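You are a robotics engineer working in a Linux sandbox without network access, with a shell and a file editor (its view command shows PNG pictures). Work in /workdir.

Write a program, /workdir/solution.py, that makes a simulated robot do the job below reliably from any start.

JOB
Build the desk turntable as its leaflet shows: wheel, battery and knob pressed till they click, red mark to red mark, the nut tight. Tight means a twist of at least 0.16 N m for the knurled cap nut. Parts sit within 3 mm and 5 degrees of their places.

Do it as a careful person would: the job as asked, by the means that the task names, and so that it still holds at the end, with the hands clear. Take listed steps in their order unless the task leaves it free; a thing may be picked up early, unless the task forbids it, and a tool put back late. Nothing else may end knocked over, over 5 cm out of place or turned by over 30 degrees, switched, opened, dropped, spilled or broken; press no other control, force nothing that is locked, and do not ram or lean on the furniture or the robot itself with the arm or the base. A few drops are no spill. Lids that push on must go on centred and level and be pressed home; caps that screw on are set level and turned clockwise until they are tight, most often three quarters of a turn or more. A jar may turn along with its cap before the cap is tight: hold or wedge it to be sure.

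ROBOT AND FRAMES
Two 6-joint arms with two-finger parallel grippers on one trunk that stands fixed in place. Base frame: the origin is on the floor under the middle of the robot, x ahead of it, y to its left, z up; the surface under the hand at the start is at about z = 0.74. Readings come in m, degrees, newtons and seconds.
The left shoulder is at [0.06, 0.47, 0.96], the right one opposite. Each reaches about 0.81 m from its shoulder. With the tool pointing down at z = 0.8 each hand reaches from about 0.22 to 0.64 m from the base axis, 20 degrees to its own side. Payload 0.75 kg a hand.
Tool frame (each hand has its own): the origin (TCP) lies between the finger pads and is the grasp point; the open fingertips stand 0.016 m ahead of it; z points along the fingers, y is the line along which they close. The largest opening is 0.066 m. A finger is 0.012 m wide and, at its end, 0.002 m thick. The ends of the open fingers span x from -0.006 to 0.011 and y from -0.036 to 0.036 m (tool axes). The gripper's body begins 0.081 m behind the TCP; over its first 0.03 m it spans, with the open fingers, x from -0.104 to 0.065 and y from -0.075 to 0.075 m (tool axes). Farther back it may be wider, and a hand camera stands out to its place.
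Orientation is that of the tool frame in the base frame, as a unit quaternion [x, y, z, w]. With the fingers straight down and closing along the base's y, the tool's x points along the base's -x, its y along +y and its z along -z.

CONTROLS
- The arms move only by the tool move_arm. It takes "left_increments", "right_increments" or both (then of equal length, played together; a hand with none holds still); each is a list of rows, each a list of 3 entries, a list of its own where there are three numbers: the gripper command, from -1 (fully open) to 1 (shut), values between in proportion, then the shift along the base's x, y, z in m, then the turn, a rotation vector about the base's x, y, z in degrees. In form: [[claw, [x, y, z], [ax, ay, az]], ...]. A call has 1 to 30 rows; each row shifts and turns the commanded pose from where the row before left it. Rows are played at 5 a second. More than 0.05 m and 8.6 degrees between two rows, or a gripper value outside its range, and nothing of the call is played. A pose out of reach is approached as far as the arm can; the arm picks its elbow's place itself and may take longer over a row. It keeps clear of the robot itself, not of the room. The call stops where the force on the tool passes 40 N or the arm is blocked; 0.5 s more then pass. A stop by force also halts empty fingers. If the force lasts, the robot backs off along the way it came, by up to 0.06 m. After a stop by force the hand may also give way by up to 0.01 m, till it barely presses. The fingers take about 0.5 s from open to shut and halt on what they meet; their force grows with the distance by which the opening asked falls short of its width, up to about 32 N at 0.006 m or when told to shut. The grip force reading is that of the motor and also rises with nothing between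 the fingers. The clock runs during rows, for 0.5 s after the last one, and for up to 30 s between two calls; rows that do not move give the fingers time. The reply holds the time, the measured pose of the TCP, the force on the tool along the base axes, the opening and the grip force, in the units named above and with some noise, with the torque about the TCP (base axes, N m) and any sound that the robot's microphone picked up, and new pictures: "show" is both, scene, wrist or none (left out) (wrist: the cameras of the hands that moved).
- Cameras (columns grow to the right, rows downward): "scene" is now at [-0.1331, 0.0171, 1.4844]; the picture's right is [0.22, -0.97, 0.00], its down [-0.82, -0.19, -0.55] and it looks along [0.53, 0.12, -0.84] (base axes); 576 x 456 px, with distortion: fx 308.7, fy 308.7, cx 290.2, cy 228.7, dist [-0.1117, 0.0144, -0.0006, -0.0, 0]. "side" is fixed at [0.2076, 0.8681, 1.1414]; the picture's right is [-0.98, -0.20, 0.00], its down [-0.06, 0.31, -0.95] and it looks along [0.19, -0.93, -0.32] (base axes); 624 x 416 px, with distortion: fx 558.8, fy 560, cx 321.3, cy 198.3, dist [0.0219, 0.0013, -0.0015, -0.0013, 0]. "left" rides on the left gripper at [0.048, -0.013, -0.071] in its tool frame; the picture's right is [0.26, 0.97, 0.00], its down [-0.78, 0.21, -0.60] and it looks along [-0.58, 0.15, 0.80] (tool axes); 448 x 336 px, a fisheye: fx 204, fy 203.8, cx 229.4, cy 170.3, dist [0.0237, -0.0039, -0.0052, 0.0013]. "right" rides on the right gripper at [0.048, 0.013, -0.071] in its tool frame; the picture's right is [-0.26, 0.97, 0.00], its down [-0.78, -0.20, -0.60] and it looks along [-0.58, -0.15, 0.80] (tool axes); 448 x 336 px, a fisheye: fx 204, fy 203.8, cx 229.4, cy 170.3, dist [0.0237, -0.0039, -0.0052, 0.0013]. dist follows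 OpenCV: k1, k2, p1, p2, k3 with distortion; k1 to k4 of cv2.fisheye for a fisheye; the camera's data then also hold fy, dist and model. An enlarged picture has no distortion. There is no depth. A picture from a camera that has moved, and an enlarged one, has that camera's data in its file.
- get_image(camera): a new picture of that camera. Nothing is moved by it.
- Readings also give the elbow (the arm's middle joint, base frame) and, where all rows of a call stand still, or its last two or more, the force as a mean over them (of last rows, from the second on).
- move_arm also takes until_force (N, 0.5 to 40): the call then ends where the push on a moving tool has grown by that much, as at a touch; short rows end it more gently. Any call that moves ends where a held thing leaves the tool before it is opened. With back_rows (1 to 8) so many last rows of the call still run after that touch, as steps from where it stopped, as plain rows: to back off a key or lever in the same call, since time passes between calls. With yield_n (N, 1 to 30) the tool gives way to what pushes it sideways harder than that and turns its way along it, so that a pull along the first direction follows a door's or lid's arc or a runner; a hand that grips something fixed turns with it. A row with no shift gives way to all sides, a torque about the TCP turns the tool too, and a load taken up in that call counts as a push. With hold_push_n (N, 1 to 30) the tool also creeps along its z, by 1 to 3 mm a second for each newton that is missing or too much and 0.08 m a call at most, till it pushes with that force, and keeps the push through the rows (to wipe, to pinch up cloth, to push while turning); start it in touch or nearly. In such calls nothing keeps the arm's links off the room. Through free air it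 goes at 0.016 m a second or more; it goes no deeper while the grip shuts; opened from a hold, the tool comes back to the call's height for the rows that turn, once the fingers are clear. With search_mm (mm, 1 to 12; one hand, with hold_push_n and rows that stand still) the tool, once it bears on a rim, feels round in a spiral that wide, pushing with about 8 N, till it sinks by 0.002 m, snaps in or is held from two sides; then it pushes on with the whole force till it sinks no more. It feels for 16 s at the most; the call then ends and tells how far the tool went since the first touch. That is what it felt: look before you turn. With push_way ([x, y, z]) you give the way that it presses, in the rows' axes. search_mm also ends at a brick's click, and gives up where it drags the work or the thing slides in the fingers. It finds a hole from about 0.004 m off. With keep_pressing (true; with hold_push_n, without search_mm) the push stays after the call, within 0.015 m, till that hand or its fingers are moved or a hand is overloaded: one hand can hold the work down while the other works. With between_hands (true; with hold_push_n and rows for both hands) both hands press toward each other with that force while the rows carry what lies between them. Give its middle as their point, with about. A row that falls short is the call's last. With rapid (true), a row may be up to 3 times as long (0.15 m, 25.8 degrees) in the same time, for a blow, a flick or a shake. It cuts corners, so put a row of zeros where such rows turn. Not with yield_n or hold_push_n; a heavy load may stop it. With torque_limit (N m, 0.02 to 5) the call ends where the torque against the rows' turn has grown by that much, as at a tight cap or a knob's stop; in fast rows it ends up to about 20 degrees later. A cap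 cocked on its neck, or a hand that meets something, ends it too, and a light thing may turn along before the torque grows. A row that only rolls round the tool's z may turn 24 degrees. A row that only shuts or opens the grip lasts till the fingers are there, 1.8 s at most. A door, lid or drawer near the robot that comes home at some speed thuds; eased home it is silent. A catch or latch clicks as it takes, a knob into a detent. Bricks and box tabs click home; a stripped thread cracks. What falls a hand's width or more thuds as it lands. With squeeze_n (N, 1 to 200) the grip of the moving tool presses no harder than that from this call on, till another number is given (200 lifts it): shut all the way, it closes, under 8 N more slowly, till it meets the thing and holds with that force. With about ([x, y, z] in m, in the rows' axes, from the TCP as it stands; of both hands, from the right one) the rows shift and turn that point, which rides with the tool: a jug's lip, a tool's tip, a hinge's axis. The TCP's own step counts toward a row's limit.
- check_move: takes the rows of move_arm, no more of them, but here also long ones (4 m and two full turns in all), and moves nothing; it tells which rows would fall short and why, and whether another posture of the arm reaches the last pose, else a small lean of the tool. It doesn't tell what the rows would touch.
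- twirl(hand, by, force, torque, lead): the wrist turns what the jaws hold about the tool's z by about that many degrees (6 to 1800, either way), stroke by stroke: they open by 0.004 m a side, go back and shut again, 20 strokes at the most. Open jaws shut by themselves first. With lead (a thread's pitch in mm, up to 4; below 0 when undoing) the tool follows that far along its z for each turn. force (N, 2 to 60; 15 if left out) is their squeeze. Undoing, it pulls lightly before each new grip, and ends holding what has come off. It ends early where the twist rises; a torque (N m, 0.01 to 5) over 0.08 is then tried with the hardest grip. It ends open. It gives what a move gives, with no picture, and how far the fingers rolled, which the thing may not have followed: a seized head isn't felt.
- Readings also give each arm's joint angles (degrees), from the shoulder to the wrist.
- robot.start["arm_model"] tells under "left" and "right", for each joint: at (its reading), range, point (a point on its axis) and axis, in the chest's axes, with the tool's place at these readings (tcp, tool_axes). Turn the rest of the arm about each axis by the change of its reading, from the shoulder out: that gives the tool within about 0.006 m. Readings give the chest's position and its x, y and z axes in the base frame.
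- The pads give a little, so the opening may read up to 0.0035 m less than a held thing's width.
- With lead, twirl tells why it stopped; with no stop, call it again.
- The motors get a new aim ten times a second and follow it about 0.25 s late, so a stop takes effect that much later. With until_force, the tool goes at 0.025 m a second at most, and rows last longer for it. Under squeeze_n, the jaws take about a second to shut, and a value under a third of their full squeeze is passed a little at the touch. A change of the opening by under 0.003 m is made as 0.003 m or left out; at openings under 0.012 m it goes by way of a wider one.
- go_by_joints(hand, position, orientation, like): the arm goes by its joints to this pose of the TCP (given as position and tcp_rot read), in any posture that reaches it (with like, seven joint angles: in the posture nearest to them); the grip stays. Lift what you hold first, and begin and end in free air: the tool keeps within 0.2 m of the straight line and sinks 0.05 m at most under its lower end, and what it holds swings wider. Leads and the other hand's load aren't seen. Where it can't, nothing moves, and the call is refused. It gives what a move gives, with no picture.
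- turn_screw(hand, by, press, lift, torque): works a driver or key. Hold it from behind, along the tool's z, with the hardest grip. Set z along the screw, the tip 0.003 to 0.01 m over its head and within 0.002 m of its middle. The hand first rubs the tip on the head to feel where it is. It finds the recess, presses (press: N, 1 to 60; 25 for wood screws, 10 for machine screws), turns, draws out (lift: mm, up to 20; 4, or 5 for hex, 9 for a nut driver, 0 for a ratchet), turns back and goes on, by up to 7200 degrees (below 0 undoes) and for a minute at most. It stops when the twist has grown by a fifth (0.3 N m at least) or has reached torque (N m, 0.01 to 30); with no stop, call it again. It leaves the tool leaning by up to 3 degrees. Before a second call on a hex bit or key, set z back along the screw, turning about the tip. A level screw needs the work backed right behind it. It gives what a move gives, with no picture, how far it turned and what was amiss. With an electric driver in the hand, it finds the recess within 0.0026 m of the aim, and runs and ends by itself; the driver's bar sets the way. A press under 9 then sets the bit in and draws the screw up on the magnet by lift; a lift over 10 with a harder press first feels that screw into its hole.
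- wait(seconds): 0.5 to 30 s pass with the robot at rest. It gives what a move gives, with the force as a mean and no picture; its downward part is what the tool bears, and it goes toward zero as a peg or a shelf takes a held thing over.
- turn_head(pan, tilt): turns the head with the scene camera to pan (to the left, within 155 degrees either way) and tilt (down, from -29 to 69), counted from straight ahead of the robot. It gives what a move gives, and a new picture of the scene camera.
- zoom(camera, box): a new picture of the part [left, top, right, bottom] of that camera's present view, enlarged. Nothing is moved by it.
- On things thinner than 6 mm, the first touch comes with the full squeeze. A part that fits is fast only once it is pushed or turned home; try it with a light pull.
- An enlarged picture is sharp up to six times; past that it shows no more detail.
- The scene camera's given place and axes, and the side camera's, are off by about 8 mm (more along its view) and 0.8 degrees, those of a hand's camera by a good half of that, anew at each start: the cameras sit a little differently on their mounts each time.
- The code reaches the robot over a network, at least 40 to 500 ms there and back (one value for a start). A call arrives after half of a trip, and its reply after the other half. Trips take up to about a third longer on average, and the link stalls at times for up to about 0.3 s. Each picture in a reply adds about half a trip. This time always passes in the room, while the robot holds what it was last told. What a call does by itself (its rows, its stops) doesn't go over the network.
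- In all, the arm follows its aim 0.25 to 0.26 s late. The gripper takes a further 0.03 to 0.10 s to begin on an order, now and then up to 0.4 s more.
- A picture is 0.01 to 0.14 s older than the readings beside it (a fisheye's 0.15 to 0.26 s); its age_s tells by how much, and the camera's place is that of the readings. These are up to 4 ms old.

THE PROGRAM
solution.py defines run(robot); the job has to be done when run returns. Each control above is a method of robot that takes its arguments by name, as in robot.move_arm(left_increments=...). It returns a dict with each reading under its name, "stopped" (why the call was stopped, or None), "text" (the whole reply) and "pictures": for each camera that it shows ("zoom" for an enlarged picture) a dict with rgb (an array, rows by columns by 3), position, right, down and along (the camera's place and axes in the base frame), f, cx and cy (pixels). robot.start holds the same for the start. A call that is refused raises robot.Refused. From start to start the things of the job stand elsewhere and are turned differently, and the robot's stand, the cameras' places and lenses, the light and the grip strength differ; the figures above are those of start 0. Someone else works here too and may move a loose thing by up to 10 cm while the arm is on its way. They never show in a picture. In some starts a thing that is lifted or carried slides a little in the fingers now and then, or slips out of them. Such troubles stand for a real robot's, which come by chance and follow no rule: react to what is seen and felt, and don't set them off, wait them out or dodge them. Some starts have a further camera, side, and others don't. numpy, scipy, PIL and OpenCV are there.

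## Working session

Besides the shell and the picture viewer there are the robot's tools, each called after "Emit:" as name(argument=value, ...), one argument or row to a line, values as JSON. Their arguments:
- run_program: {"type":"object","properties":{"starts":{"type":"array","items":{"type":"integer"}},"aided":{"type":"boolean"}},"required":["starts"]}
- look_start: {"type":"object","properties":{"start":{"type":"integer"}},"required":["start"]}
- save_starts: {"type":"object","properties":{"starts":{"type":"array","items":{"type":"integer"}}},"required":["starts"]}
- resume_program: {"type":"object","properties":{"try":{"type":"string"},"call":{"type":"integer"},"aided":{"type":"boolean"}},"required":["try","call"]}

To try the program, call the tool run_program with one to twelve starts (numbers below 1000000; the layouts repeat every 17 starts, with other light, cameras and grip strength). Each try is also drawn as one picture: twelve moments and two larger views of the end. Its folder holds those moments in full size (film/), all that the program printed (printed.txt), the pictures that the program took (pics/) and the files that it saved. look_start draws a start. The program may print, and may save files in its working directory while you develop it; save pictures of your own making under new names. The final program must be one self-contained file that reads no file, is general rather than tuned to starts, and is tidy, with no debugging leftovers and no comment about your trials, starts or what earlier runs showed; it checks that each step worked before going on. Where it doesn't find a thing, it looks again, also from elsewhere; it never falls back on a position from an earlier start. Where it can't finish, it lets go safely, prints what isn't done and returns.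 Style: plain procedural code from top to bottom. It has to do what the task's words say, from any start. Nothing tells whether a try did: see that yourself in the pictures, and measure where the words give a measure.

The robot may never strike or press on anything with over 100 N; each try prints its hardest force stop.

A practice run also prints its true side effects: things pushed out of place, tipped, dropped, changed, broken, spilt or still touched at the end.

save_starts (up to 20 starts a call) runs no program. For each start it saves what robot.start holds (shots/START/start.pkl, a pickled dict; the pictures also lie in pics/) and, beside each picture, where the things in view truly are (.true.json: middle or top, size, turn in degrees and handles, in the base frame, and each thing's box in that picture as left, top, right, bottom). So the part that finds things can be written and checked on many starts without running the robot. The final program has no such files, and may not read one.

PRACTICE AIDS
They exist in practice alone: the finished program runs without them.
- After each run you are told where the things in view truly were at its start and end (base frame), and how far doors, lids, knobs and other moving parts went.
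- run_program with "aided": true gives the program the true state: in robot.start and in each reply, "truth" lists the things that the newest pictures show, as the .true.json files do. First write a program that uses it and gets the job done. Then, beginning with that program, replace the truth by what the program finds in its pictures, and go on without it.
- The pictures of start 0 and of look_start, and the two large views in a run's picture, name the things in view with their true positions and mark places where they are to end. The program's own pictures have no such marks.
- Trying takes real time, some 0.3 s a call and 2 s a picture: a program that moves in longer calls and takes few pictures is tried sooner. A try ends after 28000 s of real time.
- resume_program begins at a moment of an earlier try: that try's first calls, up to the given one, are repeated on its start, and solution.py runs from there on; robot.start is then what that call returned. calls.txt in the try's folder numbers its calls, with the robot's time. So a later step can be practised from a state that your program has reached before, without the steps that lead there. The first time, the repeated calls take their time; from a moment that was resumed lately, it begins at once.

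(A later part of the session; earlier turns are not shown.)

```bash
cd /workdir; sed -n 621,1150p dev/main.py
```

```text
                p = (points - camera[:3, 3]) @ camera[:3, :3]
                slope = np.c_[normals, -(normals * p[:, :2]).sum(1) / p[:, 2]] * view['f'] / p[:, 2:] @ camera[:3, :3].T
                J = np.c_[slope, np.radians(np.cross(points - about, slope))]
                A += J.T @ (J * weight[best][:, None])
                b += J.T @ (weight[best] * miss[best])
                misses.append(miss[best])
            X = twisted(X, np.linalg.solve(A, b), about)
    return X, float(np.exp(-np.concatenate(misses) ** 2 / 2).mean())


def best_of(trials):
    """Of poses that come each with a score, the one with the highest."""
    return max(trials, key=lambda trial: trial[1])


def edge_maps(view, shrink):
    """How clearly an edge runs in each of twelve directions at each pixel of the shrunken picture."""
    if shrink not in view:
        image = cv2.resize(view['image'], None, fx=1 / shrink, fy=1 / shrink, interpolation=cv2.INTER_AREA)
        gx, gy = cv2.Sobel(image, cv2.CV_32F, 1, 0) / 8, cv2.Sobel(image, cv2.CV_32F, 0, 1) / 8
        xx, xy, yy = (gx * gx).mean(2), (gx * gy).mean(2), (gy * gy).mean(2)
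        direction, strength = np.arctan2(2 * xy, xx - yy), np.sqrt(xx + yy)
        maps = [cv2.GaussianBlur(strength / (strength + 4) * np.maximum(np.cos(direction - k * np.pi / 6), 0) ** 2,
                                 (0, 0), 0.9) for k in range(12)]
        view[shrink] = np.array([np.pad(m - 0.7 * cv2.blur(m, (9, 9)), RIM) for m in maps])
    return view[shrink]


def slide(shape, X, view, radius, blinds=(), shrink=2, level=True):
    """Slides the outline over the picture, up to radius mm. Returns the best match and the pose there,
    which keeps its height if level is set and its distance if not."""
    own, pixels, normals = outline(shape, X, view, blinds, 2 * shrink)
    if len(own) < 8:
        return 0.0, X
    camera, middle = view['camera'], apply(X, own.mean(0))
    pixel = shrink * apply(inv(camera), middle)[2] / view['f']
    span = min(int(radius / pixel) + 1, RIM - 1)
    maps = edge_maps(view, shrink)
    directions = np.round(np.arctan2(normals[:, 1], normals[:, 0]) * 12 / np.pi).astype(int) % 12
    score = np.zeros((2 * span + 1, 2 * span + 1), 'f4')
    for k, (x, y) in zip(directions, np.round((pixels + 0.5) / shrink - 0.5).astype(int) + RIM - span):
        score += maps[k, y:y + 2 * span + 1, x:x + 2 * span + 1]
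    _, best, _, where = cv2.minMaxLoc(score)
    step = camera[:3, :2] @ (np.array(where) - span) * pixel
    if level:
        ray = middle + step - camera[:3, 3]
        step -= ray * step[2] / ray[2]
    return best / len(own), shift(step) @ X


# ---------------------------------------------------------------- finding things

CELL = 2.0
PALE = ('roller', 'nut')
GAZES = [(0, 50), (6, 46), (-6, 54)]
GROUND = np.dstack(np.meshgrid(np.arange(140, 800, CELL), np.arange(-520, 520, CELL), [TABLE], indexing='ij'))


def overview(robot):
    """The whole work place in one view, made of two enlarged pictures."""
    view, other = [look(robot, 'scene', [400, y, TABLE], 245) for y in (215, -215)]
    height, width = view['image'].shape[:2]
    scale = view['f'] / other['f']
    corner = view['centre'] - scale * other['centre']
    image = cv2.warpAffine(other['image'], np.c_[scale * np.eye(2), corner], (int(corner[0] + scale * width), height),
                           flags=cv2.INTER_CUBIC, borderMode=cv2.BORDER_REPLICATE)
    seam = np.s_[:, width - 8:width - 3]
    gain = float(np.median((view['image'][seam] + 1) / (image[seam] + 1)))
    image *= max(gain, 1)
    image[:, :width - 3] = view['image'][:, :width - 3] / min(gain, 1)
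    view['image'] = image
    view['mat'] = mat_colour(view, GROUND[60:240, 130:390])
    return view


def log_colours(rgb):
    logs = np.log(np.maximum(rgb, 0) + 8)
    return np.stack([logs[..., 0] - logs[..., 1], logs[..., 2] - logs[..., 1], logs.mean(-1)], -1)


def mat_colour(view, points):
    """The usual colour at these points of the table; its hue is taken from pixels that are not overexposed."""
    points = points.reshape(-1, 3)[::7]
    points = points[in_picture(view, project(view, points))]
    points = points[~hidden(points, view['camera'][:3, 3], view['blinds'], 5)]
    if len(points) < 10:
        return np.zeros(3)
    rgb = sample(view, project(view, points)[None])[0]
    colours = log_colours(rgb)
    off = norm(colours[:, :2] - np.median(colours[:, :2], 0), axis=1)
    usual = off <= max(0.06, np.percentile(off, 20))
    unclipped = usual & (rgb.max(1) <= max(246, np.percentile(rgb[usual].max(1), 10)))
    return np.r_[np.median(colours[unclipped, :2], 0), np.median(colours[usual, 2])]


def tones(view, rgb):
    """Colours of the view against that of its mat, and whether all channels, or any, are overexposed."""
    if 'mat' not in view:
        view['mat'] = mat_colour(view, GROUND[WORLD['bare'] > 0])
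    return np.concatenate([log_colours(rgb) - view['mat'], np.stack([rgb.min(-1), rgb.max(-1)], -1) > 240], -1)


def likeness(kind, colours):
    tone, spread = TONES[kind]
    match = np.exp(-(((colours[..., :3] - tone) / spread) ** 2).sum(-1) / 2)
    return np.maximum(match, colours[..., 3] * (kind in PALE)).astype('f4')


def is_mat(colours):
    red, blue, brightness, _, clipped = np.moveaxis(colours, -1, 0)
    glare = np.clip(brightness, 0, 0.06) + 0.04 * clipped
    return (np.abs(red) < 0.05) & (np.abs(blue + glare) < 0.05 + glare) & (brightness > -0.6)


def silhouette(shape, X, view):
    """The pixels that the shape covers in the view."""
    mask = np.zeros(view['image'].shape[:2], 'u1')
    cv2.fillConvexPoly(mask, cv2.convexHull(project(view, apply(X, shape['edges'][:, 0])).round().astype('i4')), 1)
    return mask


def chart_table(view):
    """Maps the bare mat, the work area that it spans up to the line of tape, and the leaflet at its back."""
    pixels = project(view, GROUND)
    colours = tones(view, sample(view, pixels))
    bare = cv2.morphologyEx((is_mat(colours) & in_picture(view, pixels)).astype('u1'), cv2.MORPH_OPEN, np.ones((3, 3)))
    tape = cv2.HoughLines((1 - bare) & np.roll(bare, 9, 1) & np.roll(bare, -9, 1), 1, np.radians(0.5), 80)
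    for distance, slant in [] if tape is None else tape[0]:
        rows, columns = np.indices(bare.shape)
        bare[np.abs(columns * np.cos(slant) + rows * np.sin(slant) - distance) < 2] = 0
    labels = cv2.connectedComponents(bare, connectivity=4)[1]
    middle = labels[60:240, 180:340]
    cells = np.argwhere(labels == np.bincount(middle[middle > 0]).argmax())
    area = cv2.fillConvexPoly(np.zeros_like(bare), cv2.convexHull(cells[:, ::-1].astype('i4')), 1)
    paper = (likeness('roller', colours) > 0.1) & (GROUND[..., 0] > 560) & (cv2.dilate(area, np.ones((121, 1))) > 0)
    paper = cv2.morphologyEx(paper.astype('u1'), cv2.MORPH_OPEN, np.ones((1, 5)))
    paper = cv2.morphologyEx(paper, cv2.MORPH_CLOSE, np.ones((1, 5)))
    count, labels, stats, _ = cv2.connectedComponentsWithStats(paper)
    cells = np.argwhere(np.isin(labels, [k for k in range(1, count) if stats[k, cv2.CC_STAT_WIDTH] * CELL > 120]))
    WORLD.update(leaflet=[], area=area, around=cv2.dilate(area, np.ones((1, 101))))
    if len(cells):
        hull = cv2.convexHull(cells[:, ::-1].astype('i4'))[:, 0]
        foot = GROUND[hull[:, 1], hull[:, 0]]
        WORLD['leaflet'] = solid(np.r_[foot, foot + [120, 0, 250]])['solids']
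        for scope in ('area', 'around'):
            cv2.fillConvexPoly(WORLD[scope], hull, 0)
    WORLD['bare'] = bare & area
    WORLD['colours'] = cv2.GaussianBlur(tones(view, sample(view, project(view, GROUND + 20 * UP)))[..., :3], (0, 0), 1)


def kind_of(name):
    return name.split()[0]


def middle_of(kind, X):
    return apply(X, MIDDLES[kind])


def corners(kind, X):
    return apply(X, SHAPES[kind]['edges'][:, 0])


def resting(kind, rest, x, y, floor=TABLE):
    """The pose of a thing that lies in that way with its middle over x, y."""
    R = rest @ shift(-MIDDLES[kind])
    return shift([x, y, floor - corners(kind, R)[:, 2].min()]) @ R


def floor_under(point):
    """The height of the table, the base's plate or the holder's at this point."""
    for kind, half, height in (('base', (125, 75), 14), ('holder', (30, 90), 12)):
        if kind in THINGS and (np.abs(apply(inv(THINGS[kind]), point)[:2]) < half).all():
            return TABLE + height
    return TABLE


def fitted_shapes():
    return [moved(SHAPES[STEPS[step][0]], THINGS['base'] @ STEPS[step][1])
            for step in WORLD['done'] if 'base' in THINGS]


def shape_of(kind):
    """A thing's shape; the base's has the parts that are fitted to it."""
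    if kind != 'base':
        return SHAPES[kind]
    return join(SHAPES['base'], *[moved(SHAPES[STEPS[step][0]], STEPS[step][1]) for step in WORLD['done']])


def attitudes(kind, view, askew):
    """The turns in which a thing may lie, in groups: one for each way of resting and, if askew, one for leaning.
    Each group comes with how much it is doubted and how far the thing may tilt from it.
    The head's camera can't tell a round thing that is upside down from one that is upright."""
    rests = [(rest, period) for rest, period in RESTS[kind] if rest is not UPSIDE_DOWN or view['source'] != 'scene']
    pace = 5 if SIZES[kind] > 60 else 15
    groups = [([turn(2, yaw) @ rest for yaw in np.arange(0, period or 1, pace)], 0.03 * rank, 1)
              for rank, (rest, period) in enumerate(rests)]
    if askew:
        rolls = np.arange(0, {'motor': 90, 'battery': 180, 'guard': 360}.get(kind, 1), 22.5)
        tilts = range(10, 80 if kind == 'platter' else 180, 20)
        groups.append(([turn(2, yaw) @ turn(1, tilt) @ turn(2, spin)
                        for yaw, tilt, spin in product(range(0, 360, 20), tilts, rolls)], 0.1, 10))
    return groups


def recognise(kind, view, point, radius, blinds=(), askew=False):
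    """The pose of the thing that best fits the view within radius of the point, and how well it fits.
    The head's camera is too far off to tell heights, so what it sees is put on its floor."""
    shape, eye = shape_of(kind), view['camera'][:3, 3]
    shrink = int(np.clip(SIZES[kind] * view['f'] / norm(point - eye) / 12, 1, 5))
    reaches = 3 * shrink + 2, 2 * shrink + 1, 3
    floors = {TABLE} if SIZES[kind] > 90 else {TABLE, floor_under(point + unit(eye - point) * 10), floor_under(point)}
    trials = []
    for rests, rarity, tilt in attitudes(kind, view, askew):
        found = []
        for rest, floor in product(rests, floors):
            height = middle_of(kind, resting(kind, rest, 0, 0, floor))[2]
            x, y, _ = point + (eye - point) * (height - point[2]) / (eye - point)[2]
            match, X = slide(shape, resting(kind, rest, x, y, floor), view, radius, blinds, shrink)
            doubt = rarity + 0.1 * (len(floors) > 1 and floor != floor_under(middle_of(kind, X)))
            found.append((match - doubt, doubt, floor, X))
        for _, doubt, floor, X in sorted(found, key=lambda trial: -trial[0])[:4 if tilt == 1 else 16]:
            freedom = 6, 6, min(tilt, 6), tilt, tilt, 10
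            X, quality = fit(shape, X, [view], freedom, blinds, reaches, spacing=min(shrink + 1, 4))
            ray, gap = middle_of(kind, X) - eye, corners(kind, X)[:, 2].min() - floor
            if view['source'] == 'scene' and (tilt == 1 or gap < 0):
                X = shift(-ray * gap / ray[2]) @ X
            trials.append((X, quality - doubt))
    return best_of(trials)


def colour_match(kind, X, view):
    """How well the thing's colour fills its place in the view and ends there, from 0 to 1.
    Beside the mat, the table may be as pale as the thing."""
    patch = silhouette(SHAPES[kind], X, view)
    if not patch.any():
        return 0.0
    reach = 2 * int(np.sqrt(patch.sum()) / 12) + 5
    ring = cv2.dilate(patch, np.ones((reach, reach))) - cv2.dilate(patch, np.ones((3, 3)))
    on_plate = SIZES[kind] < 90 and floor_under(middle_of(kind, X)) > TABLE
    within, around = [np.mean(likeness(kind, colours) > np.maximum(0.15, on_plate * likeness('base', colours)))
                      for colours in (tones(view, view['image'][mask > 0]) for mask in (patch, ring))]
    on_mat = kind not in PALE or WORLD['area'][cell_of(middle_of(kind, X) + [0, 20, 0])]
    return min(within / (0.2 if kind in ('motor', 'base') else 0.55), 1) * (1 - around * (1 if on_mat else 0.3))


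def candidates(kind, view, scope, plates):
    """The places in the scope that have most of the thing's colour, other things left out but for the plates named."""
    taken = [moved(SHAPES[kind_of(name)], X) for name, X in THINGS.items() if name not in plates]
    free = np.ones(view['image'].shape[:2], 'u1')
    for shape in taken + fitted_shapes():
        free &= 1 - silhouette(shape, np.eye(4), view)
    height = np.clip(MIDDLES[kind][2], 12, 14 if SIZES[kind] > 60 else 35)
    pixels = project(view, GROUND + height * UP)
    free = cv2.remap(cv2.erode(free, np.ones((5, 5))), *pixels.astype('f4').transpose(2, 0, 1), cv2.INTER_NEAREST)
    score = likeness(kind, tones(view, sample(view, pixels))) * free * in_picture(view, pixels) * scope
    score = cv2.GaussianBlur(score, (0, 0), SIZES[kind] / CELL / 3)
    peaks = np.argwhere((score >= cv2.dilate(score, np.ones((9, 9)))) & (score > 0.04))
    peaks = peaks[np.argsort(-score[tuple(peaks.T)])[:2 if SIZES[kind] > 40 else 6]]
    return [GROUND[i, j] + height * UP for i, j in peaks]


def read_label(X, view, expected):
    """Turns the battery's pose so that its red mark is where the view shows it, or else hidden and as expected."""
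    spots = np.array([[[x, y, 30] for x in (-5, 0, 5) for y in (17, 19, 21)]])
    trials = []
    for flip in (np.eye(4), turn(2, 180), turn(1, 180), turn(0, 180)):
        Y = X @ shift(MIDDLES['battery']) @ flip @ shift(-MIDDLES['battery'])
        points = apply(Y, spots)
        facing = unit(view['camera'][:3, 3] - points[0, 4]) @ Y[:3, 2]
        rgb = sample(view, project(view, points))[0]
        red = np.mean(rgb[:, 0] > 1.15 * rgb[:, 1:].max(1) + 5)
        agreement = 0.01 * (2 * Y[:3, 2] @ expected[:3, 2] + Y[:3, 1] @ expected[:3, 1])
        trials.append((Y, 1 + red if red > 0.3 and facing > 0 else agreement - max(facing - 0.35, 0)))
    return best_of(trials)[0]


def read_skirt(X, view):
    """Turns the guard's pose round if the view shows its colour where the skirt would then be, rather than now."""
    eye, votes = view['camera'][:3, 3], []
    poses = X, X @ turn(2, 180)
    for Y, other in (poses, poses[::-1]):
        points = apply(Y, [[16.3, y, z] for y in range(-31, 32, 2) for z in range(1, 41, 2)])
        telling = (in_picture(view, project(view, points))
                   & ~hidden(points, eye, view['blinds'] + obstacles('guard'), 1)
                   & ~hidden(points + 100 * unit(points - eye), eye, moved(SHAPES['guard'], other)['solids'], 1))
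        yellow = tones(view, sample(view, project(view, points)[None]))[0, telling, 1] < -0.5
        votes.append(np.sum(2 * yellow - 1))
    return poses[int(votes[1] > votes[0])]


def read_shaft(X, view):
    """Turns the motor's pose so that its shaft is where the view shows it, or else out of sight."""
    trials = []
    for Y in (X, X @ shift(30 * UP) @ UPSIDE_DOWN):
        body = moved(block(28, 28, 0, 29.4), Y)['solids']
        shows = len(outline(SHAFT, Y, view, body, 2)[0]) > 8
        trials.append((Y, fit(SHAFT, Y, [view], [1] * 6, body, (4, 3), spacing=2)[1] if shows else 0.25))
    return best_of(trials)[0]


def right_way_round(kind, X, view, expected):
    """Tells apart the poses that give the battery, or a motor that has tipped over, much the same outline."""
    if kind == 'battery':
        return read_label(X, view, expected)
    return read_shaft(X, view) if kind == 'motor' and X[2, 2] < 0.8 else X


def cell_of(points):
    """The row and the column of GROUND under each point."""
    cells = np.round((points[..., :2] - GROUND[0, 0, :2]) / CELL).astype(int)
    return tuple(np.moveaxis(np.clip(cells, 0, np.array(GROUND.shape[:2]) - 1), -1, 0))


def widened(cells, margin):
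    """A map of the table in which everything is wider by a margin."""
    size = 2 * int(margin / CELL) + 1
    return cv2.dilate(cells, cv2.getStructuringElement(cv2.MORPH_ELLIPSE, (size, size)))


def plausible(kind, X, but=None):
    """Whether the thing could lie there without being in the room of another."""
    others = obstacles(but)
    middles = np.array([body[2] for body in others]).reshape(-1, 3)
    return (not inside(middles, moved(SHAPES[kind], X)['solids'], -4).any()
            and inside(corners(kind, X), others, -4).mean() < 0.1)


def changes(name):
    """The cells where a thing was last seen lying, and those that have changed since."""
    colours, place = WORLD['last seen'][name]
    changed = (norm((WORLD['colours'] - colours) / [0.08, 0.08, 0.2], axis=2) > 1).astype('u1')
    changed = cv2.morphologyEx(changed, cv2.MORPH_OPEN, np.ones((3, 3)))
    return WORLD['around'] & (widened(changed, 16) | (norm((GROUND - place)[..., :2], axis=2) < 30))


def may_lean(name):
    """Whether the thing may have slipped from a hand or been moved by someone else, and so lie askew."""
    return name in WORLD['picked'] | WORLD['strayed'] and name != 'base'


def search(robot, name, view, scope):
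    """Looks for a thing on the mat and on the plates, and closely at the likeliest places.
    A place where a hand has looked for it in vain comes last."""
    kind, askew = kind_of(name), may_lean(name)
    plates, trials = ('base', 'holder') if askew else ('holder',), []
    for point in np.unique(candidates(kind, view, scope, ()) + candidates(kind, view, scope, plates), axis=0):
        X, quality = recognise(kind, view, point, 0.6 * SIZES[kind], (), askew)
        score = quality * colour_match(kind, X, view)
        if score > 0.2 and scope[cell_of(middle_of(kind, X))] and plausible(kind, X):
            trials.append((score - sum(norm(X[:3, 3] - place) < 15 for place in WORLD['in vain'].get(kind, [])), X))
    for _, X in sorted(trials, key=lambda trial: -trial[0]):
        middle = middle_of(kind, X)
        close = look(robot, view['source'], middle, max(SIZES[kind], 100))
        X, quality = recognise(kind, close, middle, 8, obstacles(), askew)
        rivals = [recognise(other, close, middle, 8, obstacles())[1]
                  for other in PALE if kind in PALE and other != kind]
        if quality * colour_match(kind, X, close) > 0.35 and plausible(kind, X) and quality > max(rivals, default=0):
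            THINGS[name] = read_skirt(X, close) if kind == 'guard' else right_way_round(kind, X, close, X)
            return


def obstacles(but=None):
    """The solids of all things but the one named, the fitted parts among them."""
    lying = [moved(SHAPES[kind_of(name)], X) for name, X in THINGS.items() if name != but]
    return join(*lying, *fitted_shapes())['solids']


def still_there(name, view):
    kind, X = kind_of(name), THINGS[name]
    Y, quality = fit(shape_of(kind), X, [view], (4, 4, 0.5, 0.5, 0.5, 3), obstacles(but=name), (5, 3), spacing=3)
    moved_by = norm(corners(kind, Y) - corners(kind, X), axis=1).max()
    return quality > 0.55 and moved_by < 5 and colour_match(kind, Y, view) > 0.4


def missing():
    """The things that are neither known to lie somewhere, nor in a hand, nor fitted."""
    known = [*THINGS, *WORLD['done'].values(), *[arm['part'] for arm in ARMS.values()]]
    return [name for name in NAMES if name not in known]


def survey(robot):
    """Parks the arms and brings the places of the things up to date.
    A thing that shows nowhere may be hidden, so it keeps its place until a hand has looked there.
    After that, or once it has been picked up, it is sought wherever the table has changed."""
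    for hand in SIDE:
        park(robot, hand)
    view = overview(robot)
    chart_table(view)
    doubtful = {name: THINGS[name] for name in THINGS if not still_there(name, view)}
    for name in doubtful:
        del THINGS[name]
    for name in missing():
        if name not in WORLD['picked']:
            search(robot, name, view, cv2.erode(WORLD['area'] | np.roll(WORLD['area'], -15, 1), np.ones((5, 5))))
        if name not in THINGS and name in WORLD['last seen'] and (name in WORLD['picked'] or name not in doubtful):
            WORLD['strayed'].add(name)
            search(robot, name, view, changes(name))
        if name in doubtful and name not in THINGS and plausible(kind_of(name), doubtful[name]):
            THINGS[name] = doubtful[name]
    for name, X in THINGS.items():
        if X is not doubtful.get(name):
            WORLD['last seen'][name] = WORLD['colours'], middle_of(kind_of(name), X)


def shift_gaze(robot):
    """Turns the head to its next way of looking at the table."""
    pan, tilt = GAZES[WORLD['gazes'] % len(GAZES)]
    WORLD['gazes'] += 1
    WORLD['lens'] = robot.turn_head(pan=pan, tilt=tilt)['pictures']['scene']


def pointing(azimuth, tilt=0):
    """The tool pointing down, leaning out by tilt toward the azimuth, its camera looking that way."""
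    return turn(2, azimuth) @ turn(1, 180 - tilt)


def lean(hand, point):
    """The tilt with which the hand easily reaches the point."""
    return np.clip((norm((point - shoulder(hand))[:2]) - 510) / 3, 0, 40)


def viewpoint(hand, point, swing, tilt, distance):
    """The tool pose whose camera looks at the point from that far."""
    T = pointing(heading(point - shoulder(hand)) + swing, tilt)
    return shift(point - apply(T @ ARMS[hand]['eye'], [0, 0, distance])) @ T


def look_around(robot, kinds):
    """Passes the hands' cameras over the table, and beyond the work area, until things of these kinds are found."""
    for hand, side in SIDE.items():
        for x, y in ((340, 230), (340, 20), (560, 20), (560, 230)):
            if any(kind_of(name) in kinds for name in missing()):
                point = np.array([x, side * y, TABLE])
                travel(robot, hand, viewpoint(hand, point, 0, lean(hand, point) / 3, 300))
                view = look(robot, hand, point, 190)
                for name in missing():
                    search(robot, name, view, WORLD['around'])
        park(robot, hand)


# ---------------------------------------------------------------- planning

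PINCH = np.array([2.5, 0.0, 11.0])   # where the pads take hold, in the tool's frame
PLAY = 13.0                          # how much wider than a part the jaws open round it
SLANTWISE = 7                        # the cost of a grip across a roller's corner
ROUND = ('roller', 'bearing', 'wheel', 'platter', 'nut', 'knob')


def spins(count):
    return np.array([turn(2, a) for a in np.arange(count) * 360 / count])


# The turns that leave a part as good as it was.
SYMMETRIES = {kind: spins(24 if kind in ROUND else 4 if kind == 'motor' else 1) for kind in SHAPES}
SYMMETRIES['roller'] = np.concatenate([spins(24), turn(1, 180) @ spins(24)])

# Where a part may be pinched (the fingers close along y of that frame), its width there, and what that costs.
HOLDS = {
    'base': [(shift(SPINDLE + z * UP) @ S, width, cost)
             for z, width, cost in ((53, 10, 0), (62, 36, 20)) for S in spins(12)],
    'roller': [(np.eye(4), 24, 0), (turn(0, 90), 25.4, 1)]
    + [(turn(0, a), 25.4, SLANTWISE) for a in (30, -30, 60, -60)],
    'motor': [(shift(18 * UP), 28, 0), (shift(20 * UP) @ turn(0, 90), 40, 3)]
    + [(shift(38 * UP) @ turn(2, a), 5, 3) for a in (22.5, 45, 67.5)],
    'bearing': [(shift(16 * UP), 26, 0), (shift(13.5 * UP) @ turn(0, 90), 27, 3)],
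    'wheel': [(shift(9.5 * UP), 30, 0), (shift(4.5 * UP), 30, 4)],
    'platter': [(shift(20 * UP), 36, 0)],
    'nut': [(shift([-1.5, 0, 10]), 28, 0), (shift(6 * UP), 28, 4)],
    'guard': [(shift(53 * UP) @ S, width, cost) for S, width, cost in zip(spins(4), (40, 12) * 2, (0.5, 0) * 2)],
    'knob': [(shift(12 * UP), 22, 0), (shift(8 * UP), 22, 4)],
    'battery': [(shift(18 * UP) @ S, width, 0) for S, width in zip(spins(4), (50, 22) * 2)]
    + [(shift(15 * UP) @ turn(0, a), 30, 0) for a in (90, -90)],
}

# A grip is the tool's pose in the part's frame, the part's width, and the grip's cost.
GRIPS = {kind: [(H @ turn(1, pitch) @ shift(-PINCH), width, cost) for H, width, cost in holds
                for pitch in np.arange(0, 360, 7.5)] for kind, holds in HOLDS.items()}


def hand_points(opening):
    """Points over the fingers, the hand's camera and the face of the gripper's body."""
    finger = [[x, opening / 2 + y, z] for z in np.r_[17, np.arange(13, -81, -6)]
              for x in np.linspace(np.interp(z, [-45, -35, 17], [-24, -20, -2.5]),
                                   np.interp(z, [-45, -30, 17], [28, 21, 7.8]), 4 if z > -10 else 8)
              for y in (np.interp(z, [-35, 17], [5, 0]), np.interp(z, [-35, 17], [26, 2]))]
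    body = [[x, y, -78] for x in np.linspace(-107, 68, 21) for y in np.linspace(-78, 78, 19)
            if abs(x) < 40 or abs(y) < 40]
    camera = [[x, y, -61] for x in (38, 48, 58) for y in np.linspace(-24, 24, 7)]
    return np.concatenate([finger, np.array(finger) * [1, -1, 1], body, camera])


def relief(solids):
    """The height of the solids' tops over each cell of the table."""
    heights = np.full(GROUND.shape[:2], TABLE, 'f4')
    for normals, distances, middle, radius in solids:
        (top, left), (bottom, right) = cell_of(middle - radius), cell_of(middle + radius)
        box = np.s_[top:bottom + 1, left:right + 1]
        rise = np.where(np.abs(normals[:, 2]) < 1e-4, 1e-4, normals[:, 2])
        z = (distances + 1 - GROUND[box][..., :2] @ normals[:, :2].T) / rise
        roof, floor = z[..., rise > 0].min(-1), z[..., rise < 0].max(-1)
        heights[box] = np.maximum(heights[box], np.where(roof > floor, roof, 0))
    return heights


def reliefs(but):
    """The heights round a part that is to be handled, with no margin and with two wider ones."""
    heights = relief(obstacles(but) + WORLD['leaflet'])
    return [widened(heights, margin) for margin in (0, 4, 8)]


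def body_gap(tools):
    """How much room the hand has before the robot's own stand at each tool pose."""
    balls = np.array([[x, side * y, z, r] for x, y, z, r in ((0, 11, -153, 91), (2, 21, -70, 101), (-115, 18, -110, 49))
                      for side in (1, -1)])
    middles = balls[:, :3] @ tools[:, :3, :3].transpose(0, 2, 1) + tools[:, None, :3, 3]
    return (norm(np.maximum(middles[..., [0, 2]] - [131, 803], 0), axis=2) - balls[:, 3]).min(1)


def strain(hand, kind, tools, slack=0):
    """How awkward each tool pose is for the arm with such a part; infinite where it is out of reach.
    The platter is too heavy for a stretched arm. A pose like one that has not worked costs more."""
    _, upper, elbow, forearm, pitch, spin = np.abs(inverse(hand, tools) - ARMS[hand]['zero']).T
    tilt = np.degrees(np.arccos(np.clip(-tools[:, 2, 2], -1, 1)))
    gap = body_gap(tools)
    lever = norm((tools[:, :3, 3] - shoulder(hand))[:, :2], axis=1) * (kind == 'platter')
    cost = ((tilt / 40) ** 2 + (forearm / 120) ** 2 + (spin / 160) ** 4 + 15 * tools[:, 2, 1] ** 2
            + sum(np.maximum([(upper - 62) / 4, (70 - elbow) / 25, (35 - pitch) / 20, (32 - gap) / 8,
                              (lever - 580) / 40], 0) ** 2))
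    for T in ARMS[hand]['setbacks']:
        apart = tools - T
```

```bash
cd /workdir; sed -n 1151,1600p dev/main.py
```

```text
        cost += 3 * ((norm(apart[:, :3, 3], axis=1) < 25) & (norm(apart[:, :3, :3], axis=(1, 2)) < 0.5))
    margin = np.min([(69.5 - upper) * 3, (elbow - 32) / 2, 150 - elbow, 120 - forearm, (pitch - 15) * 3, 115 - pitch,
                     (160 - spin) / 3, gap, (685 - lever) / 3], 0)
    return np.where(margin > -slack, cost, np.inf)


def crowding(tools, width, heights):
    """How near the open hand comes to other things at each tool pose; infinite where it would touch."""
    points = hand_points(min(width + PLAY, WIDEST)) @ tools[:, :3, :3].transpose(0, 2, 1) + tools[:, None, :3, 3]
    cells = cell_of(points)
    touch, near, nearish = [(points[..., 2] < level[cells] + gap).any(1) for level, gap in zip(heights, (0.5, 1.5, 2))]
    return np.where(touch, np.inf, 2 * near + 0.5 * nearish)


def levelled(kind, X):
    """A round part's pose, turned about its axis so that its y lies level."""
    if kind not in ROUND or abs(X[2, 2]) > 0.99:
        return X
    y = unit(np.cross(UP, X[:3, 2]))
    return pose(np.c_[np.cross(y, X[:3, 2]), y, X[:3, 2]], X[:3, 3])


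def options(kind, X, heights, seating=False):
    """For each hand and grip: the least cost of holding the part at pose X, and the tool's pose for it.
    Seating takes a steeper tool and no slantwise grip, and the base's far end has to show beside the platter."""
    grips, widths, costs = map(np.array, zip(*GRIPS[kind]))
    tools = levelled(kind, X) @ SYMMETRIES[kind] @ grips[:, None]
    most_tilt = 61 if not seating else 3 if kind == 'nut' else 47
    usable = (-tools[..., 2, 2] > np.cos(np.radians(most_tilt))) & (np.abs(tools[..., 2, 1]) < 0.3)
    usable[(costs == SLANTWISE) & seating] = False
    cost = np.full((2,) + usable.shape, np.inf)
    if usable.any():
        cost[:, usable] = [strain(hand, kind, tools[usable]) for hand in SIDE]
    for width in set(widths):
        chosen = np.isfinite(cost).any(0) & (widths == width)[:, None]
        cost[:, chosen] += crowding(tools[chosen], width, heights)
    if seating and kind == 'platter':
        cost += 3 * (tools[..., :3, 0] @ X[:3, 0]) ** 2
    return (cost.min(2) + costs).ravel(), tools[np.arange(len(grips)), cost.argmin(2)].reshape(-1, 4, 4)


def free_spots(name, heights, shunned):
    """A few places with room for the part and the fingers, spread over the arms' easy reach."""
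    kind = kind_of(name)
    own = relief(moved(SHAPES[kind], THINGS[name])['solids']) > TABLE if name in THINGS else False
    free = (heights[0] <= TABLE) & ((WORLD['bare'] > 0) | own) & (True if shunned is None else ~shunned)
    room = cv2.distanceTransform(free.astype('u1'), cv2.DIST_L2, 5) * CELL - SIZES[kind] + 10 * (kind == 'guard')
    cost = np.where(room > 8, np.maximum(36 - room, 0) * 8 + np.maximum(330 - GROUND[..., 0], 0), np.inf)
    spots = []
    for x, y in ((330, 0), (330, 200), (330, -200), (430, 200), (430, -200), (460, 0)):
        total = cost + norm(GROUND[..., :2] - [x, y], axis=2)
        best = np.unravel_index(total.argmin(), total.shape)
        if np.isfinite(total[best]):
            spots.append(GROUND[best])
    return spots


def waypoints(name, X, heights, shunned=None):
    """The poses in which the part, now at pose X, could be set down for the time being:
    the way it is to be fitted, on its side, or as it lies now."""
    kind = kind_of(name)
    rests = RESTS[kind][:2 if kind == 'roller' else 1]
    if kind == 'battery':
        rests = [(turn(1, angle), 360) for angle in (-90, 0, 90)]
    elif kind != 'roller' and X[2, 2] < 0.5:
        rests += [(rest, 360) for rest, _ in RESTS[kind] if rest is ON_SIDE]
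    if kind != 'roller' and (X[2, 2] < -0.98 or kind == 'battery' and abs(X[2, 1]) > 0.98):
        rests += [(pose(X[:3, :3], 0), 360)]
    return [resting(kind, turn(2, yaw) @ rest, x, y) for x, y, _ in free_spots(name, heights, shunned)
            for rest, period in rests for yaw in np.arange(0, period or 1, 30)]


def unready(kind, X):
    """The cost of seating a part straight from pose X: the battery is first stood up, so that its mark can be seen."""
    return np.inf if kind == 'battery' and X[2, 2] < 0.9 else 0


def plan(name, seat, shunned=None):
    """The next move that takes a part toward its seat; with cells to shun, out of them to a place on the way.
    Returns the hand, the grip, the tool's poses at both ends, and the place on the table unless it is the seat."""
    kind, heights = kind_of(name), reliefs(but=name)
    take, take_tools = options(kind, THINGS[name], heights)
    put, put_tools = options(kind, seat, heights, seating=True)
    ends = [(put + (unready(kind, THINGS[name]) if shunned is None else np.inf), put_tools, None)]
    if np.min(take + ends[0][0]) > 5 and kind != 'base':
        places = waypoints(name, THINGS[name], heights, shunned)
        stops = [options(kind, X, heights) for X in places]
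        costs = np.array([cost for cost, _ in stops]).reshape(-1, len(put))
        onward = direct = np.array([put + unready(kind, X) for X in places]).reshape(costs.shape)
        for _ in range(4):
            remaining = np.minimum((costs + onward).min(1), 60) + 3
            onward = np.minimum(direct, (costs + remaining[:, None]).min(0, initial=np.inf))
        ends += [(cost + rest, tools, X) for (cost, tools), rest, X in zip(stops, remaining, places)]
    cost, tools, place = min(ends, key=lambda end: np.min(take + end[0]))
    best = np.argmin(take + cost)
    if not np.isfinite(take + cost)[best]:
        return None
    hand, grip = divmod(best, len(GRIPS[kind]))
    return {'hand': list(SIDE)[hand], 'grip': GRIPS[kind][grip][0], 'width': GRIPS[kind][grip][1],
            'pick': take_tools[best], 'put': tools[best], 'place': place, 'cost': (take + cost)[best]}


def footprint(poses, margin):
    """The cells that the base sweeps between these poses."""
    rim = np.concatenate([apply(X, rectangle(250 + 2 * margin, 150 + 2 * margin, 0, r=12 + margin)) for X in poses])
    hull = cv2.convexHull(np.c_[cell_of(rim)[::-1]].astype('i4'))
    return cv2.fillConvexPoly(np.zeros(GROUND.shape[:2], 'u1'), hull, 1) > 0


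def in_the_way(cells):
    return [name for name, X in THINGS.items()
            if name != 'base' and cells[cell_of(corners(kind_of(name), X))].any()]


def awkwardness(X):
    """How hard the seats of a base at pose X are to reach for the nearer arm, the nut's above all,
    and how hard it is for one arm to bring the platter."""
    seats = np.array([apply(X, seat[:3, 3]) for _, seat in STEPS])
    reaches = np.array([norm((seats - shoulder(hand))[:, :2], axis=1) for hand in SIDE])
    spindle = reaches[:, [kind for kind, _ in STEPS].index('nut')]
    platter = [norm((THINGS['platter'][:3, 3] - shoulder(hand))[:2]) if 'platter' in THINGS else 0 for hand in SIDE]
    return (np.sum((np.maximum(reaches.min(0) - 530, 0) / 50) ** 2) + (max(spindle.min() - 530, 0) / 15) ** 2
            + max(np.maximum(spindle, platter).min() - 600, 0) / 15)


def corridor(X, Y):
    return footprint([X, Y], 2) | footprint([twisted(X, offset(Y, X) * 0.3, X[:3, 3]), Y], 12)


def choose_stand():
    """Where the base should stand: in easy reach, at the end of a straight way with little in it."""
    X = THINGS['base']
    tolls = {'platter': 8, 'guard': 2, **dict.fromkeys(WORLD['stuck'], 30), 'holder': 100}
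    trials = [(awkwardness(X) - 2, X)]
    for x in range(310, 480, 15):
        for y in range(-120, 200, 15):
            Y = pose(X[:3, :3], [x, y, X[2, 3]])
            if WORLD['area'][footprint([Y], 20)].all():
                toll = sum(tolls.get(name, 1) for name in in_the_way(corridor(X, Y)))
                trials.append((awkwardness(Y) + toll + norm((Y - X)[:2, 3]) / 150, Y))
    return min(trials, key=lambda trial: trial[0])[1]


# ---------------------------------------------------------------- calibration

def find_fingers(robot, hand):
    """Finds where the hand's camera truly sits from the fingers' outlines at three openings."""
    arm = ARMS[hand]
    views = []
    for opening in (34, 50, WIDEST):
        set_jaws(robot, hand, opening, 4)
        view = zoom(robot, hand, (112, 84, 336, 252))
        view.update(camera=arm['eye'], blinds=[], shape=fingers_shape(arm['opening']))
        view['shape']['solids'] = []
        views.append(view)
    shape, trials = views[-1]['shape'], []
    for depth in (-10, -5, 0, 5, 10):
        X = slide(shape, shift(arm['eye'][:3, 2] * depth), views[-1], 14, shrink=3, level=False)[1]
        X = fit(shape, X, views[-1:], [5, 5, 5, 0.2, 0.2, 0.2], reaches=(16, 10, 6, 4))[0]
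        trials.append(fit(shape, X, views, [4, 4, 4, 0.4, 0.4, 0.4], reaches=(6, 4, 3), expected=np.eye(4)))
    X, quality = best_of(trials)
    eye = inv(X) @ arm['eye']
    arm['eye fix'], arm['eye'] = arm['eye fix'] @ inv(arm['eye']) @ eye, eye
    return quality


def solve_zeros(sightings, base):
    """Finds the joints' zero errors and the base's pose from sightings of the base, and keeps them if they agree.
    Returns the worst misfit."""
    def misfits(x):
        zeros, X = {'left': x[:6], 'right': x[6:12]}, on_table(*x[12:15]) @ shift(UP * x[15])
        errors = [offset(forward(hand, q + zeros[hand]) @ FLANGE, X @ tool) for hand, q, tool in sightings]
        priors = np.r_[x[:12] / np.tile([1, 1, 1, 4, 4, 4], 2), (x[12:14] - base[:2, 3]) / 12, x[15] / 2]
        return np.r_[np.ravel(np.array(errors) * [1, 1, 1, 4, 4, 4]), priors]

    result = least_squares(misfits, np.r_[np.zeros(12), base[:2, 3], heading(base[:, 0]), 0])
    misfit = np.abs(result.fun[:6 * len(sightings)]).max()
    if misfit <= 4:
        ARMS['left']['zero'], ARMS['right']['zero'] = result.x[:6], result.x[6:12]
        THINGS['base'] = on_table(*result.x[12:15]) @ shift(UP * result.x[15])
    return misfit


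def sight_base(view, X):
    """The base's pose in a view from a camera whose place is uncertain, sought near X, and how well it fits."""
    trials = []
    for depth, yaw in ((0, 0), (0, -5), (0, 5), (20, 0), (-20, 0)):
        start = shift(view['camera'][:3, 2] * depth) @ X @ turn(2, yaw)
        start = slide(SHAPES['base'], start, view, 50, (), 4, level=False)[1]
        trials.append(fit(SHAPES['base'], start, [view], (30, 30, 30, 5, 5, 5), (), (16, 12, 8, 4, 3, 3)))
    return best_of(trials)


def calibrate(robot):
    """Calibrates the fingers, the joints and the head camera by views of the base.
    Tells whether the views agree, which they don't if the base is moved meanwhile."""
    seen, sightings = THINGS['base'], []
    for hand in SIDE:
        ARMS[hand]['zero'] = np.zeros(6)
    for hand in SIDE:
        for k, (swing, tilt, distance) in enumerate([(0, 10, 350), (-35, 15, 290), (0, 25, 360), (35, 15, 290)]):
            centre = apply(THINGS['base'], 14 * UP)
            travel(robot, hand, viewpoint(hand, centre, swing, tilt, distance))
            if k == 0 and find_fingers(robot, hand) < 0.7:
                return False
            view = look(robot, hand, centre, 170)
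            X, quality = sight_base(view, THINGS['base'])
            sightings.append((hand, ARMS[hand]['joints'], inv(X) @ view['tool']))
            if quality < 0.55 or solve_zeros(sightings, seen) > 4:
                return False
        park(robot, hand)
    view = look(robot, 'scene', apply(seen, 14 * UP), 150)
    X, quality = sight_base(view, seen)
    if quality < 0.55 or angle_between((X - view['camera'])[:3, 3], (seen - view['camera'])[:3, 3]) > 0.6:
        return False
    WORLD['head fix'] = inv(view['given']) @ THINGS['base'] @ inv(X) @ view['camera']
    return True


# ---------------------------------------------------------------- picking and carrying

HOVER = 45.0


def nearest_alike(kind, goal, X):
    """The pose as good as the goal that a part reaches from pose X by the least turn."""
    if kind not in ROUND:
        return max(goal @ SYMMETRIES[kind], key=lambda Y: np.trace(Y[:3, :3].T @ X[:3, :3]))
    axis = goal[:3, 2] * (-1 if kind == 'roller' and goal[:3, 2] @ X[:3, 2] < 0 else 1)
    return pose(Rotation.align_vectors([axis], [X[:3, 2]])[0].as_matrix() @ X[:3, :3], goal[:3, 3])


def refine(name, view, radius):
    """A lying thing's pose in a hand's view, sought within radius of where it was, and how well it fits."""
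    shape, X, blinds = shape_of(kind_of(name)), THINGS[name], obstacles(but=name)
    start = slide(shape, X, view, radius, blinds, 3)[1]
    return best_of(fit(shape, Y, [view], (6, 6, 1, 1, 1, 10), blinds, (12, 6, 4, 3)) for Y in (X, start))


def inspect(robot, hand, name):
    """Brings the places of a thing and its neighbours up to date by the hand's camera.
    Returns how much lower than the table the arm sees them, or None if the thing is not there."""
    kind = kind_of(name)
    middle = middle_of(kind, THINGS[name])
    view = look(robot, hand, middle, SIZES[kind] + 45)
    seen = [name]
    for other in [other for other in THINGS if other != name]:
        if norm(middle_of(kind_of(other), THINGS[other]) - middle) < SIZES[kind_of(other)] + 45:
            X, quality = refine(other, view, 6)
            if quality > 0.6 and len(outline(SHAPES[kind_of(other)], X, view)[0]) > 80:
                THINGS[other] = X
                seen.append(other)
    X, quality = refine(name, view, 12)
    if quality < 0.68 and kind not in ('base', 'guard'):
        Y, match = recognise(kind, view, middle, 22, obstacles(but=name), may_lean(name))
        X, quality = best_of([(X, quality), (Y, match * plausible(kind, Y, but=name))])
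    if quality < 0.5:
        WORLD['in vain'].setdefault(kind, []).append(THINGS.pop(name)[:3, 3])
        return None
    THINGS[name] = right_way_round(kind, X, view, THINGS[name])
    sink = np.clip(TABLE - min(corners(kind_of(each), THINGS[each])[:, 2].min() for each in seen), 0, 8)
    THINGS.update({each: raised(THINGS[each], sink) for each in seen})
    return sink


def examine(robot, name):
    """Inspects a thing from above with the nearer hand, clear of the fingers. Tells whether it is there."""
    middle = middle_of(kind_of(name), THINGS[name])
    hand = min(SIDE, key=lambda hand: norm(middle - shoulder(hand)))
    T = pointing(heading(middle - shoulder(hand)), 0.7 * lean(hand, middle))
    travel(robot, hand, shift(middle - apply(T, [30, 0, 90 + SIZES[kind_of(name)]])) @ T)
    return inspect(robot, hand, name) is not None


def gripping(hand):
    return ARMS[hand]['opening'] > max(ARMS[hand]['width'] - 6, 1)


def held_pose(hand):
    return tool_pose(hand) @ ARMS[hand]['held']


def let_go(robot, hand, rise=HOVER):
    """Opens the jaws where the hand stands and lifts it clear."""
    ARMS[hand]['part'] = None
    set_jaws(robot, hand, ARMS[hand]['width'] + PLAY, 4)
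    glide(robot, hand, raised(tool_pose(hand), rise))


def approach(robot, name, seat, shunned):
    """Brings a hand over a thing, ready for its next move. Returns that move, or None."""
    for _ in range(3):
        move = plan(name, seat, shunned)
        if move is None:
            return None
        hand = move['hand']
        park(robot, OTHER[hand])
        ARMS[hand].update(claw=claw_for(move['width'] + PLAY), width=move['width'])
        if not travel(robot, hand, raised(move['pick'], HOVER)) or (sink := inspect(robot, hand, name)) is None:
            return None
        target = nearest_alike(kind_of(name), THINGS[name], move['pick'] @ inv(move['grip'])) @ move['grip']
        change = offset(target, move['pick'])
        cost = (strain(hand, kind_of(name), target[None], slack=3)
                + crowding(target[None], move['width'], reliefs(but=name)))
        if norm(change[:3]) < 20 and norm(change[3:]) < 15 and np.isfinite(cost):
            return {**move, 'pick': raised(target, -sink), 'pose': raised(THINGS[name], -sink)}
    return None


def pick(robot, name, seat, shunned=None):
    """Takes hold of a thing for its next move. Returns that move, or None if it did not work."""
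    move = approach(robot, name, seat, shunned)
    if move is None:
        return None
    hand, arm = move['hand'], ARMS[move['hand']]
    if (settle(robot, hand, raised(move['pick'], 22), within=1.5, tries=3) and glide(robot, hand, move['pick'], pace=8)
            and settle(robot, hand, move['pick'], within=2, tries=1)):
        set_jaws(robot, hand, 0, 5)
        if gripping(hand) and arm['opening'] < move['width'] + 2.5:
            WORLD['picked'].add(name)
            WORLD['last seen'][name] = WORLD['colours'], middle_of(kind_of(name), THINGS.pop(name))
            arm.update(part=name, held=inv(tool_pose(hand)) @ move['pose'], origin=move['pick'])
            arm['held'][1, 3] -= apply(arm['held'] @ move['grip'], PINCH)[1]
            return move
    arm['setbacks'].append(move['pick'])
    let_go(robot, hand)
    return None


def find_held(robot, hand, least=0.35):
    """Brings the pose of the part between the fingers up to date; it may have slid or swung there.
    Tells whether it is there."""
    arm, kind = ARMS[hand], kind_of(ARMS[hand]['part'])
    if not gripping(hand):
        return False
    view = look(robot, hand, middle_of(kind, held_pose(hand)), SIZES[kind] + 8)
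    axis, trials = (view['tool'] @ arm['held'])[:3, 2], []
    for swing, depth in ((0, 0), (0, 5), (0, -5), (15, 0), (-15, 0), (30, 0), (-30, 0), (0, 10)):
        X = view['tool'] @ shift(PINCH + depth * UP) @ turn(1, swing) @ shift(-PINCH) @ arm['held']
        for start, reach in ((X, 12), (slide(SHAPES[kind], X, view, 8, shrink=5, level=False)[1], 24)):
            Y, quality = fit(SHAPES[kind], start, [view], (3, 3, 3, 5, 5, 5), (), (reach, 12, 6, 4, 3), X, spacing=6)
            trials.append((Y, quality - min(angle_between(Y[:3, 2], axis) / 150, 0.1)))
        X, quality = best_of(trials)
        if quality > 0.7:
            break
    if quality > least:
        arm['held'] = inv(view['tool']) @ X
    return quality > least


def carry(robot, hand, target):
    """Travels with a part, no higher than it must, so that it does not fall far if it slips out."""
    arm, over = ARMS[hand], arc(hand, target)
    rim = corners(kind_of(arm['part']), np.eye(4))
    points = np.r_[hand_points(arm['opening']), apply(arm['held'], np.r_[rim, rim / 2])]
    heights = np.maximum(widened(reliefs(but=None)[0], 25), TABLE + 20) + 25
    spare = np.array([max(np.min(p[:, 2] - heights[cell_of(p)]), 0) for p in (apply(T, points) for T in over)])
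    apart = np.abs(np.arange(len(over))[:, None] - np.arange(len(over)))
    drops = (spare + 15 * np.maximum(apart - 1, 0)).min(1)
    return travel(robot, hand, target, [raised(T, -drop) for T, drop in zip(over, drops)])


def tool_for(hand, goal):
    """The tool's pose that puts the held part at the goal."""
    return nearest_alike(kind_of(ARMS[hand]['part']), goal, held_pose(hand)) @ inv(ARMS[hand]['held'])


def set_down(robot, hand, place):
    """Stands the held part on the table."""
    name = ARMS[hand]['part']
    find_held(robot, hand)
    if gripping(hand):
        glide(robot, hand, tool_for(hand, place), pace=8)
        THINGS[name] = nearest_alike(kind_of(name), place, held_pose(hand))
    let_go(robot, hand)


def put_aside(robot, hand):
    """Frees a hand of the part that it still holds; that part is then to be found afresh."""
    arm, name = ARMS[hand], ARMS[hand]['part']
    heights = reliefs(but=name)
    trials = [(arm['origin'] @ arm['held'], -1000, arm['origin'])]
    for X in waypoints(name, held_pose(hand), heights):
        tools = X @ SYMMETRIES[kind_of(name)] @ inv(arm['held'])
        costs = strain(hand, kind_of(name), tools) + crowding(tools, arm['width'], heights)
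        trials.append((X, -costs.min(), tools[costs.argmin()]))
    place, _, tool = best_of(trials)
    if not gripping(hand) or carry(robot, hand, raised(tool, 25)):
        set_down(robot, hand, place)
        THINGS.pop(name, None)


# ---------------------------------------------------------------- fitting

# How high over its seat a part first meets it.
ENTRY = {'roller': 14.5, 'motor': 6.5, 'bearing': 66.7, 'wheel': 9, 'platter': 39.7, 'nut': 9.5, 'guard': 14,
         'knob': 12, 'battery': 6}
CLICKING = ('wheel', 'knob', 'battery')
SWING = 160.0   # how far the wrist rolls either way in a stroke
TIGHT = 0.19    # N m: the twist asked of the nut, with a margin for the noise of its reading


def find_base(robot, hand, seat, blinds, far_end=False):
    """Brings the base's pose up to date by the hand's camera, which looks toward a seat and, if told, the far end.
    Returns the view of the seat, or None if the base is not there."""
    shape, X, spots = shape_of('base'), THINGS['base'], [seat[:3, 3] * [0.7, 0.7, 0]] + [[70, 0, 0]] * far_end
    views = [look(robot, hand, apply(X, spot + 20 * UP), 110) for spot in spots]
    trials = []
    for radius, yaw in ((0, 0), (8, 0), (30, 0), (30, -5), (30, 5)):
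        start = slide(shape, X @ turn(2, yaw), views[-1], radius, blinds, 4)[1] if radius else X
        level = on_table(*start[:2, 3], heading(start[:, 0]))
        trials.append(fit(shape, start, views, (4, 4, 3, 0.3, 0.3, 2), blinds, (12, 8, 4, 3, 3)[not radius:], level))
        if trials[-1][1] > 0.6:
            break
    X, quality = best_of(trials)
    if quality < 0.45 or abs(X[2, 3] - TABLE) > 8:
        return None
    THINGS['base'] = X
    return views[0]


def aim(robot, hand, step):
    """The tool's pose that seats the held part, by fresh looks at the part and the base; None if that can't be done."""
    kind, seat = STEPS[step]
    if not find_held(robot, hand):
        return None
    if find_base(robot, hand, seat, moved(SHAPES[kind], held_pose(hand))['solids'], kind == 'platter') is None:
        return None
    target = tool_for(hand, THINGS['base'] @ seat)
    return target if np.isfinite(strain(hand, kind, target[None], slack=8)) else None


def bear_down(robot, hand, target, pushes):
    """Holds the hand at the target while it pushes with these forces in turn."""
    q = joints_for(hand, target)
    way = np.sign(joints_for(hand, raised(target, -5)) - q)
    play(robot, hand, [command_for(hand, q, way, push) for push in pushes], still=0)


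def press(robot, hand, target, force):
    """Pushes down with a force that grows evenly, rocking a little, and eases off again."""
    forces = np.r_[np.arange(2, force, 3), [force] * 4]
    bear_down(robot, hand, target, [apply(turn(2, 90 * k), [1, 0, -f]) for k, f in enumerate(forces)])
    follow(robot, hand, [ARMS[hand]['joints']] * 3)


def press_home(robot, hand, target, kind, clicks):
    """Presses a part that clicks harder and harder until it has, and any other lightly."""
    for force in (12, 18, 25, 32) if kind in CLICKING else (4,):
        if kind not in CLICKING or WORLD['clicks'] == clicks:
```

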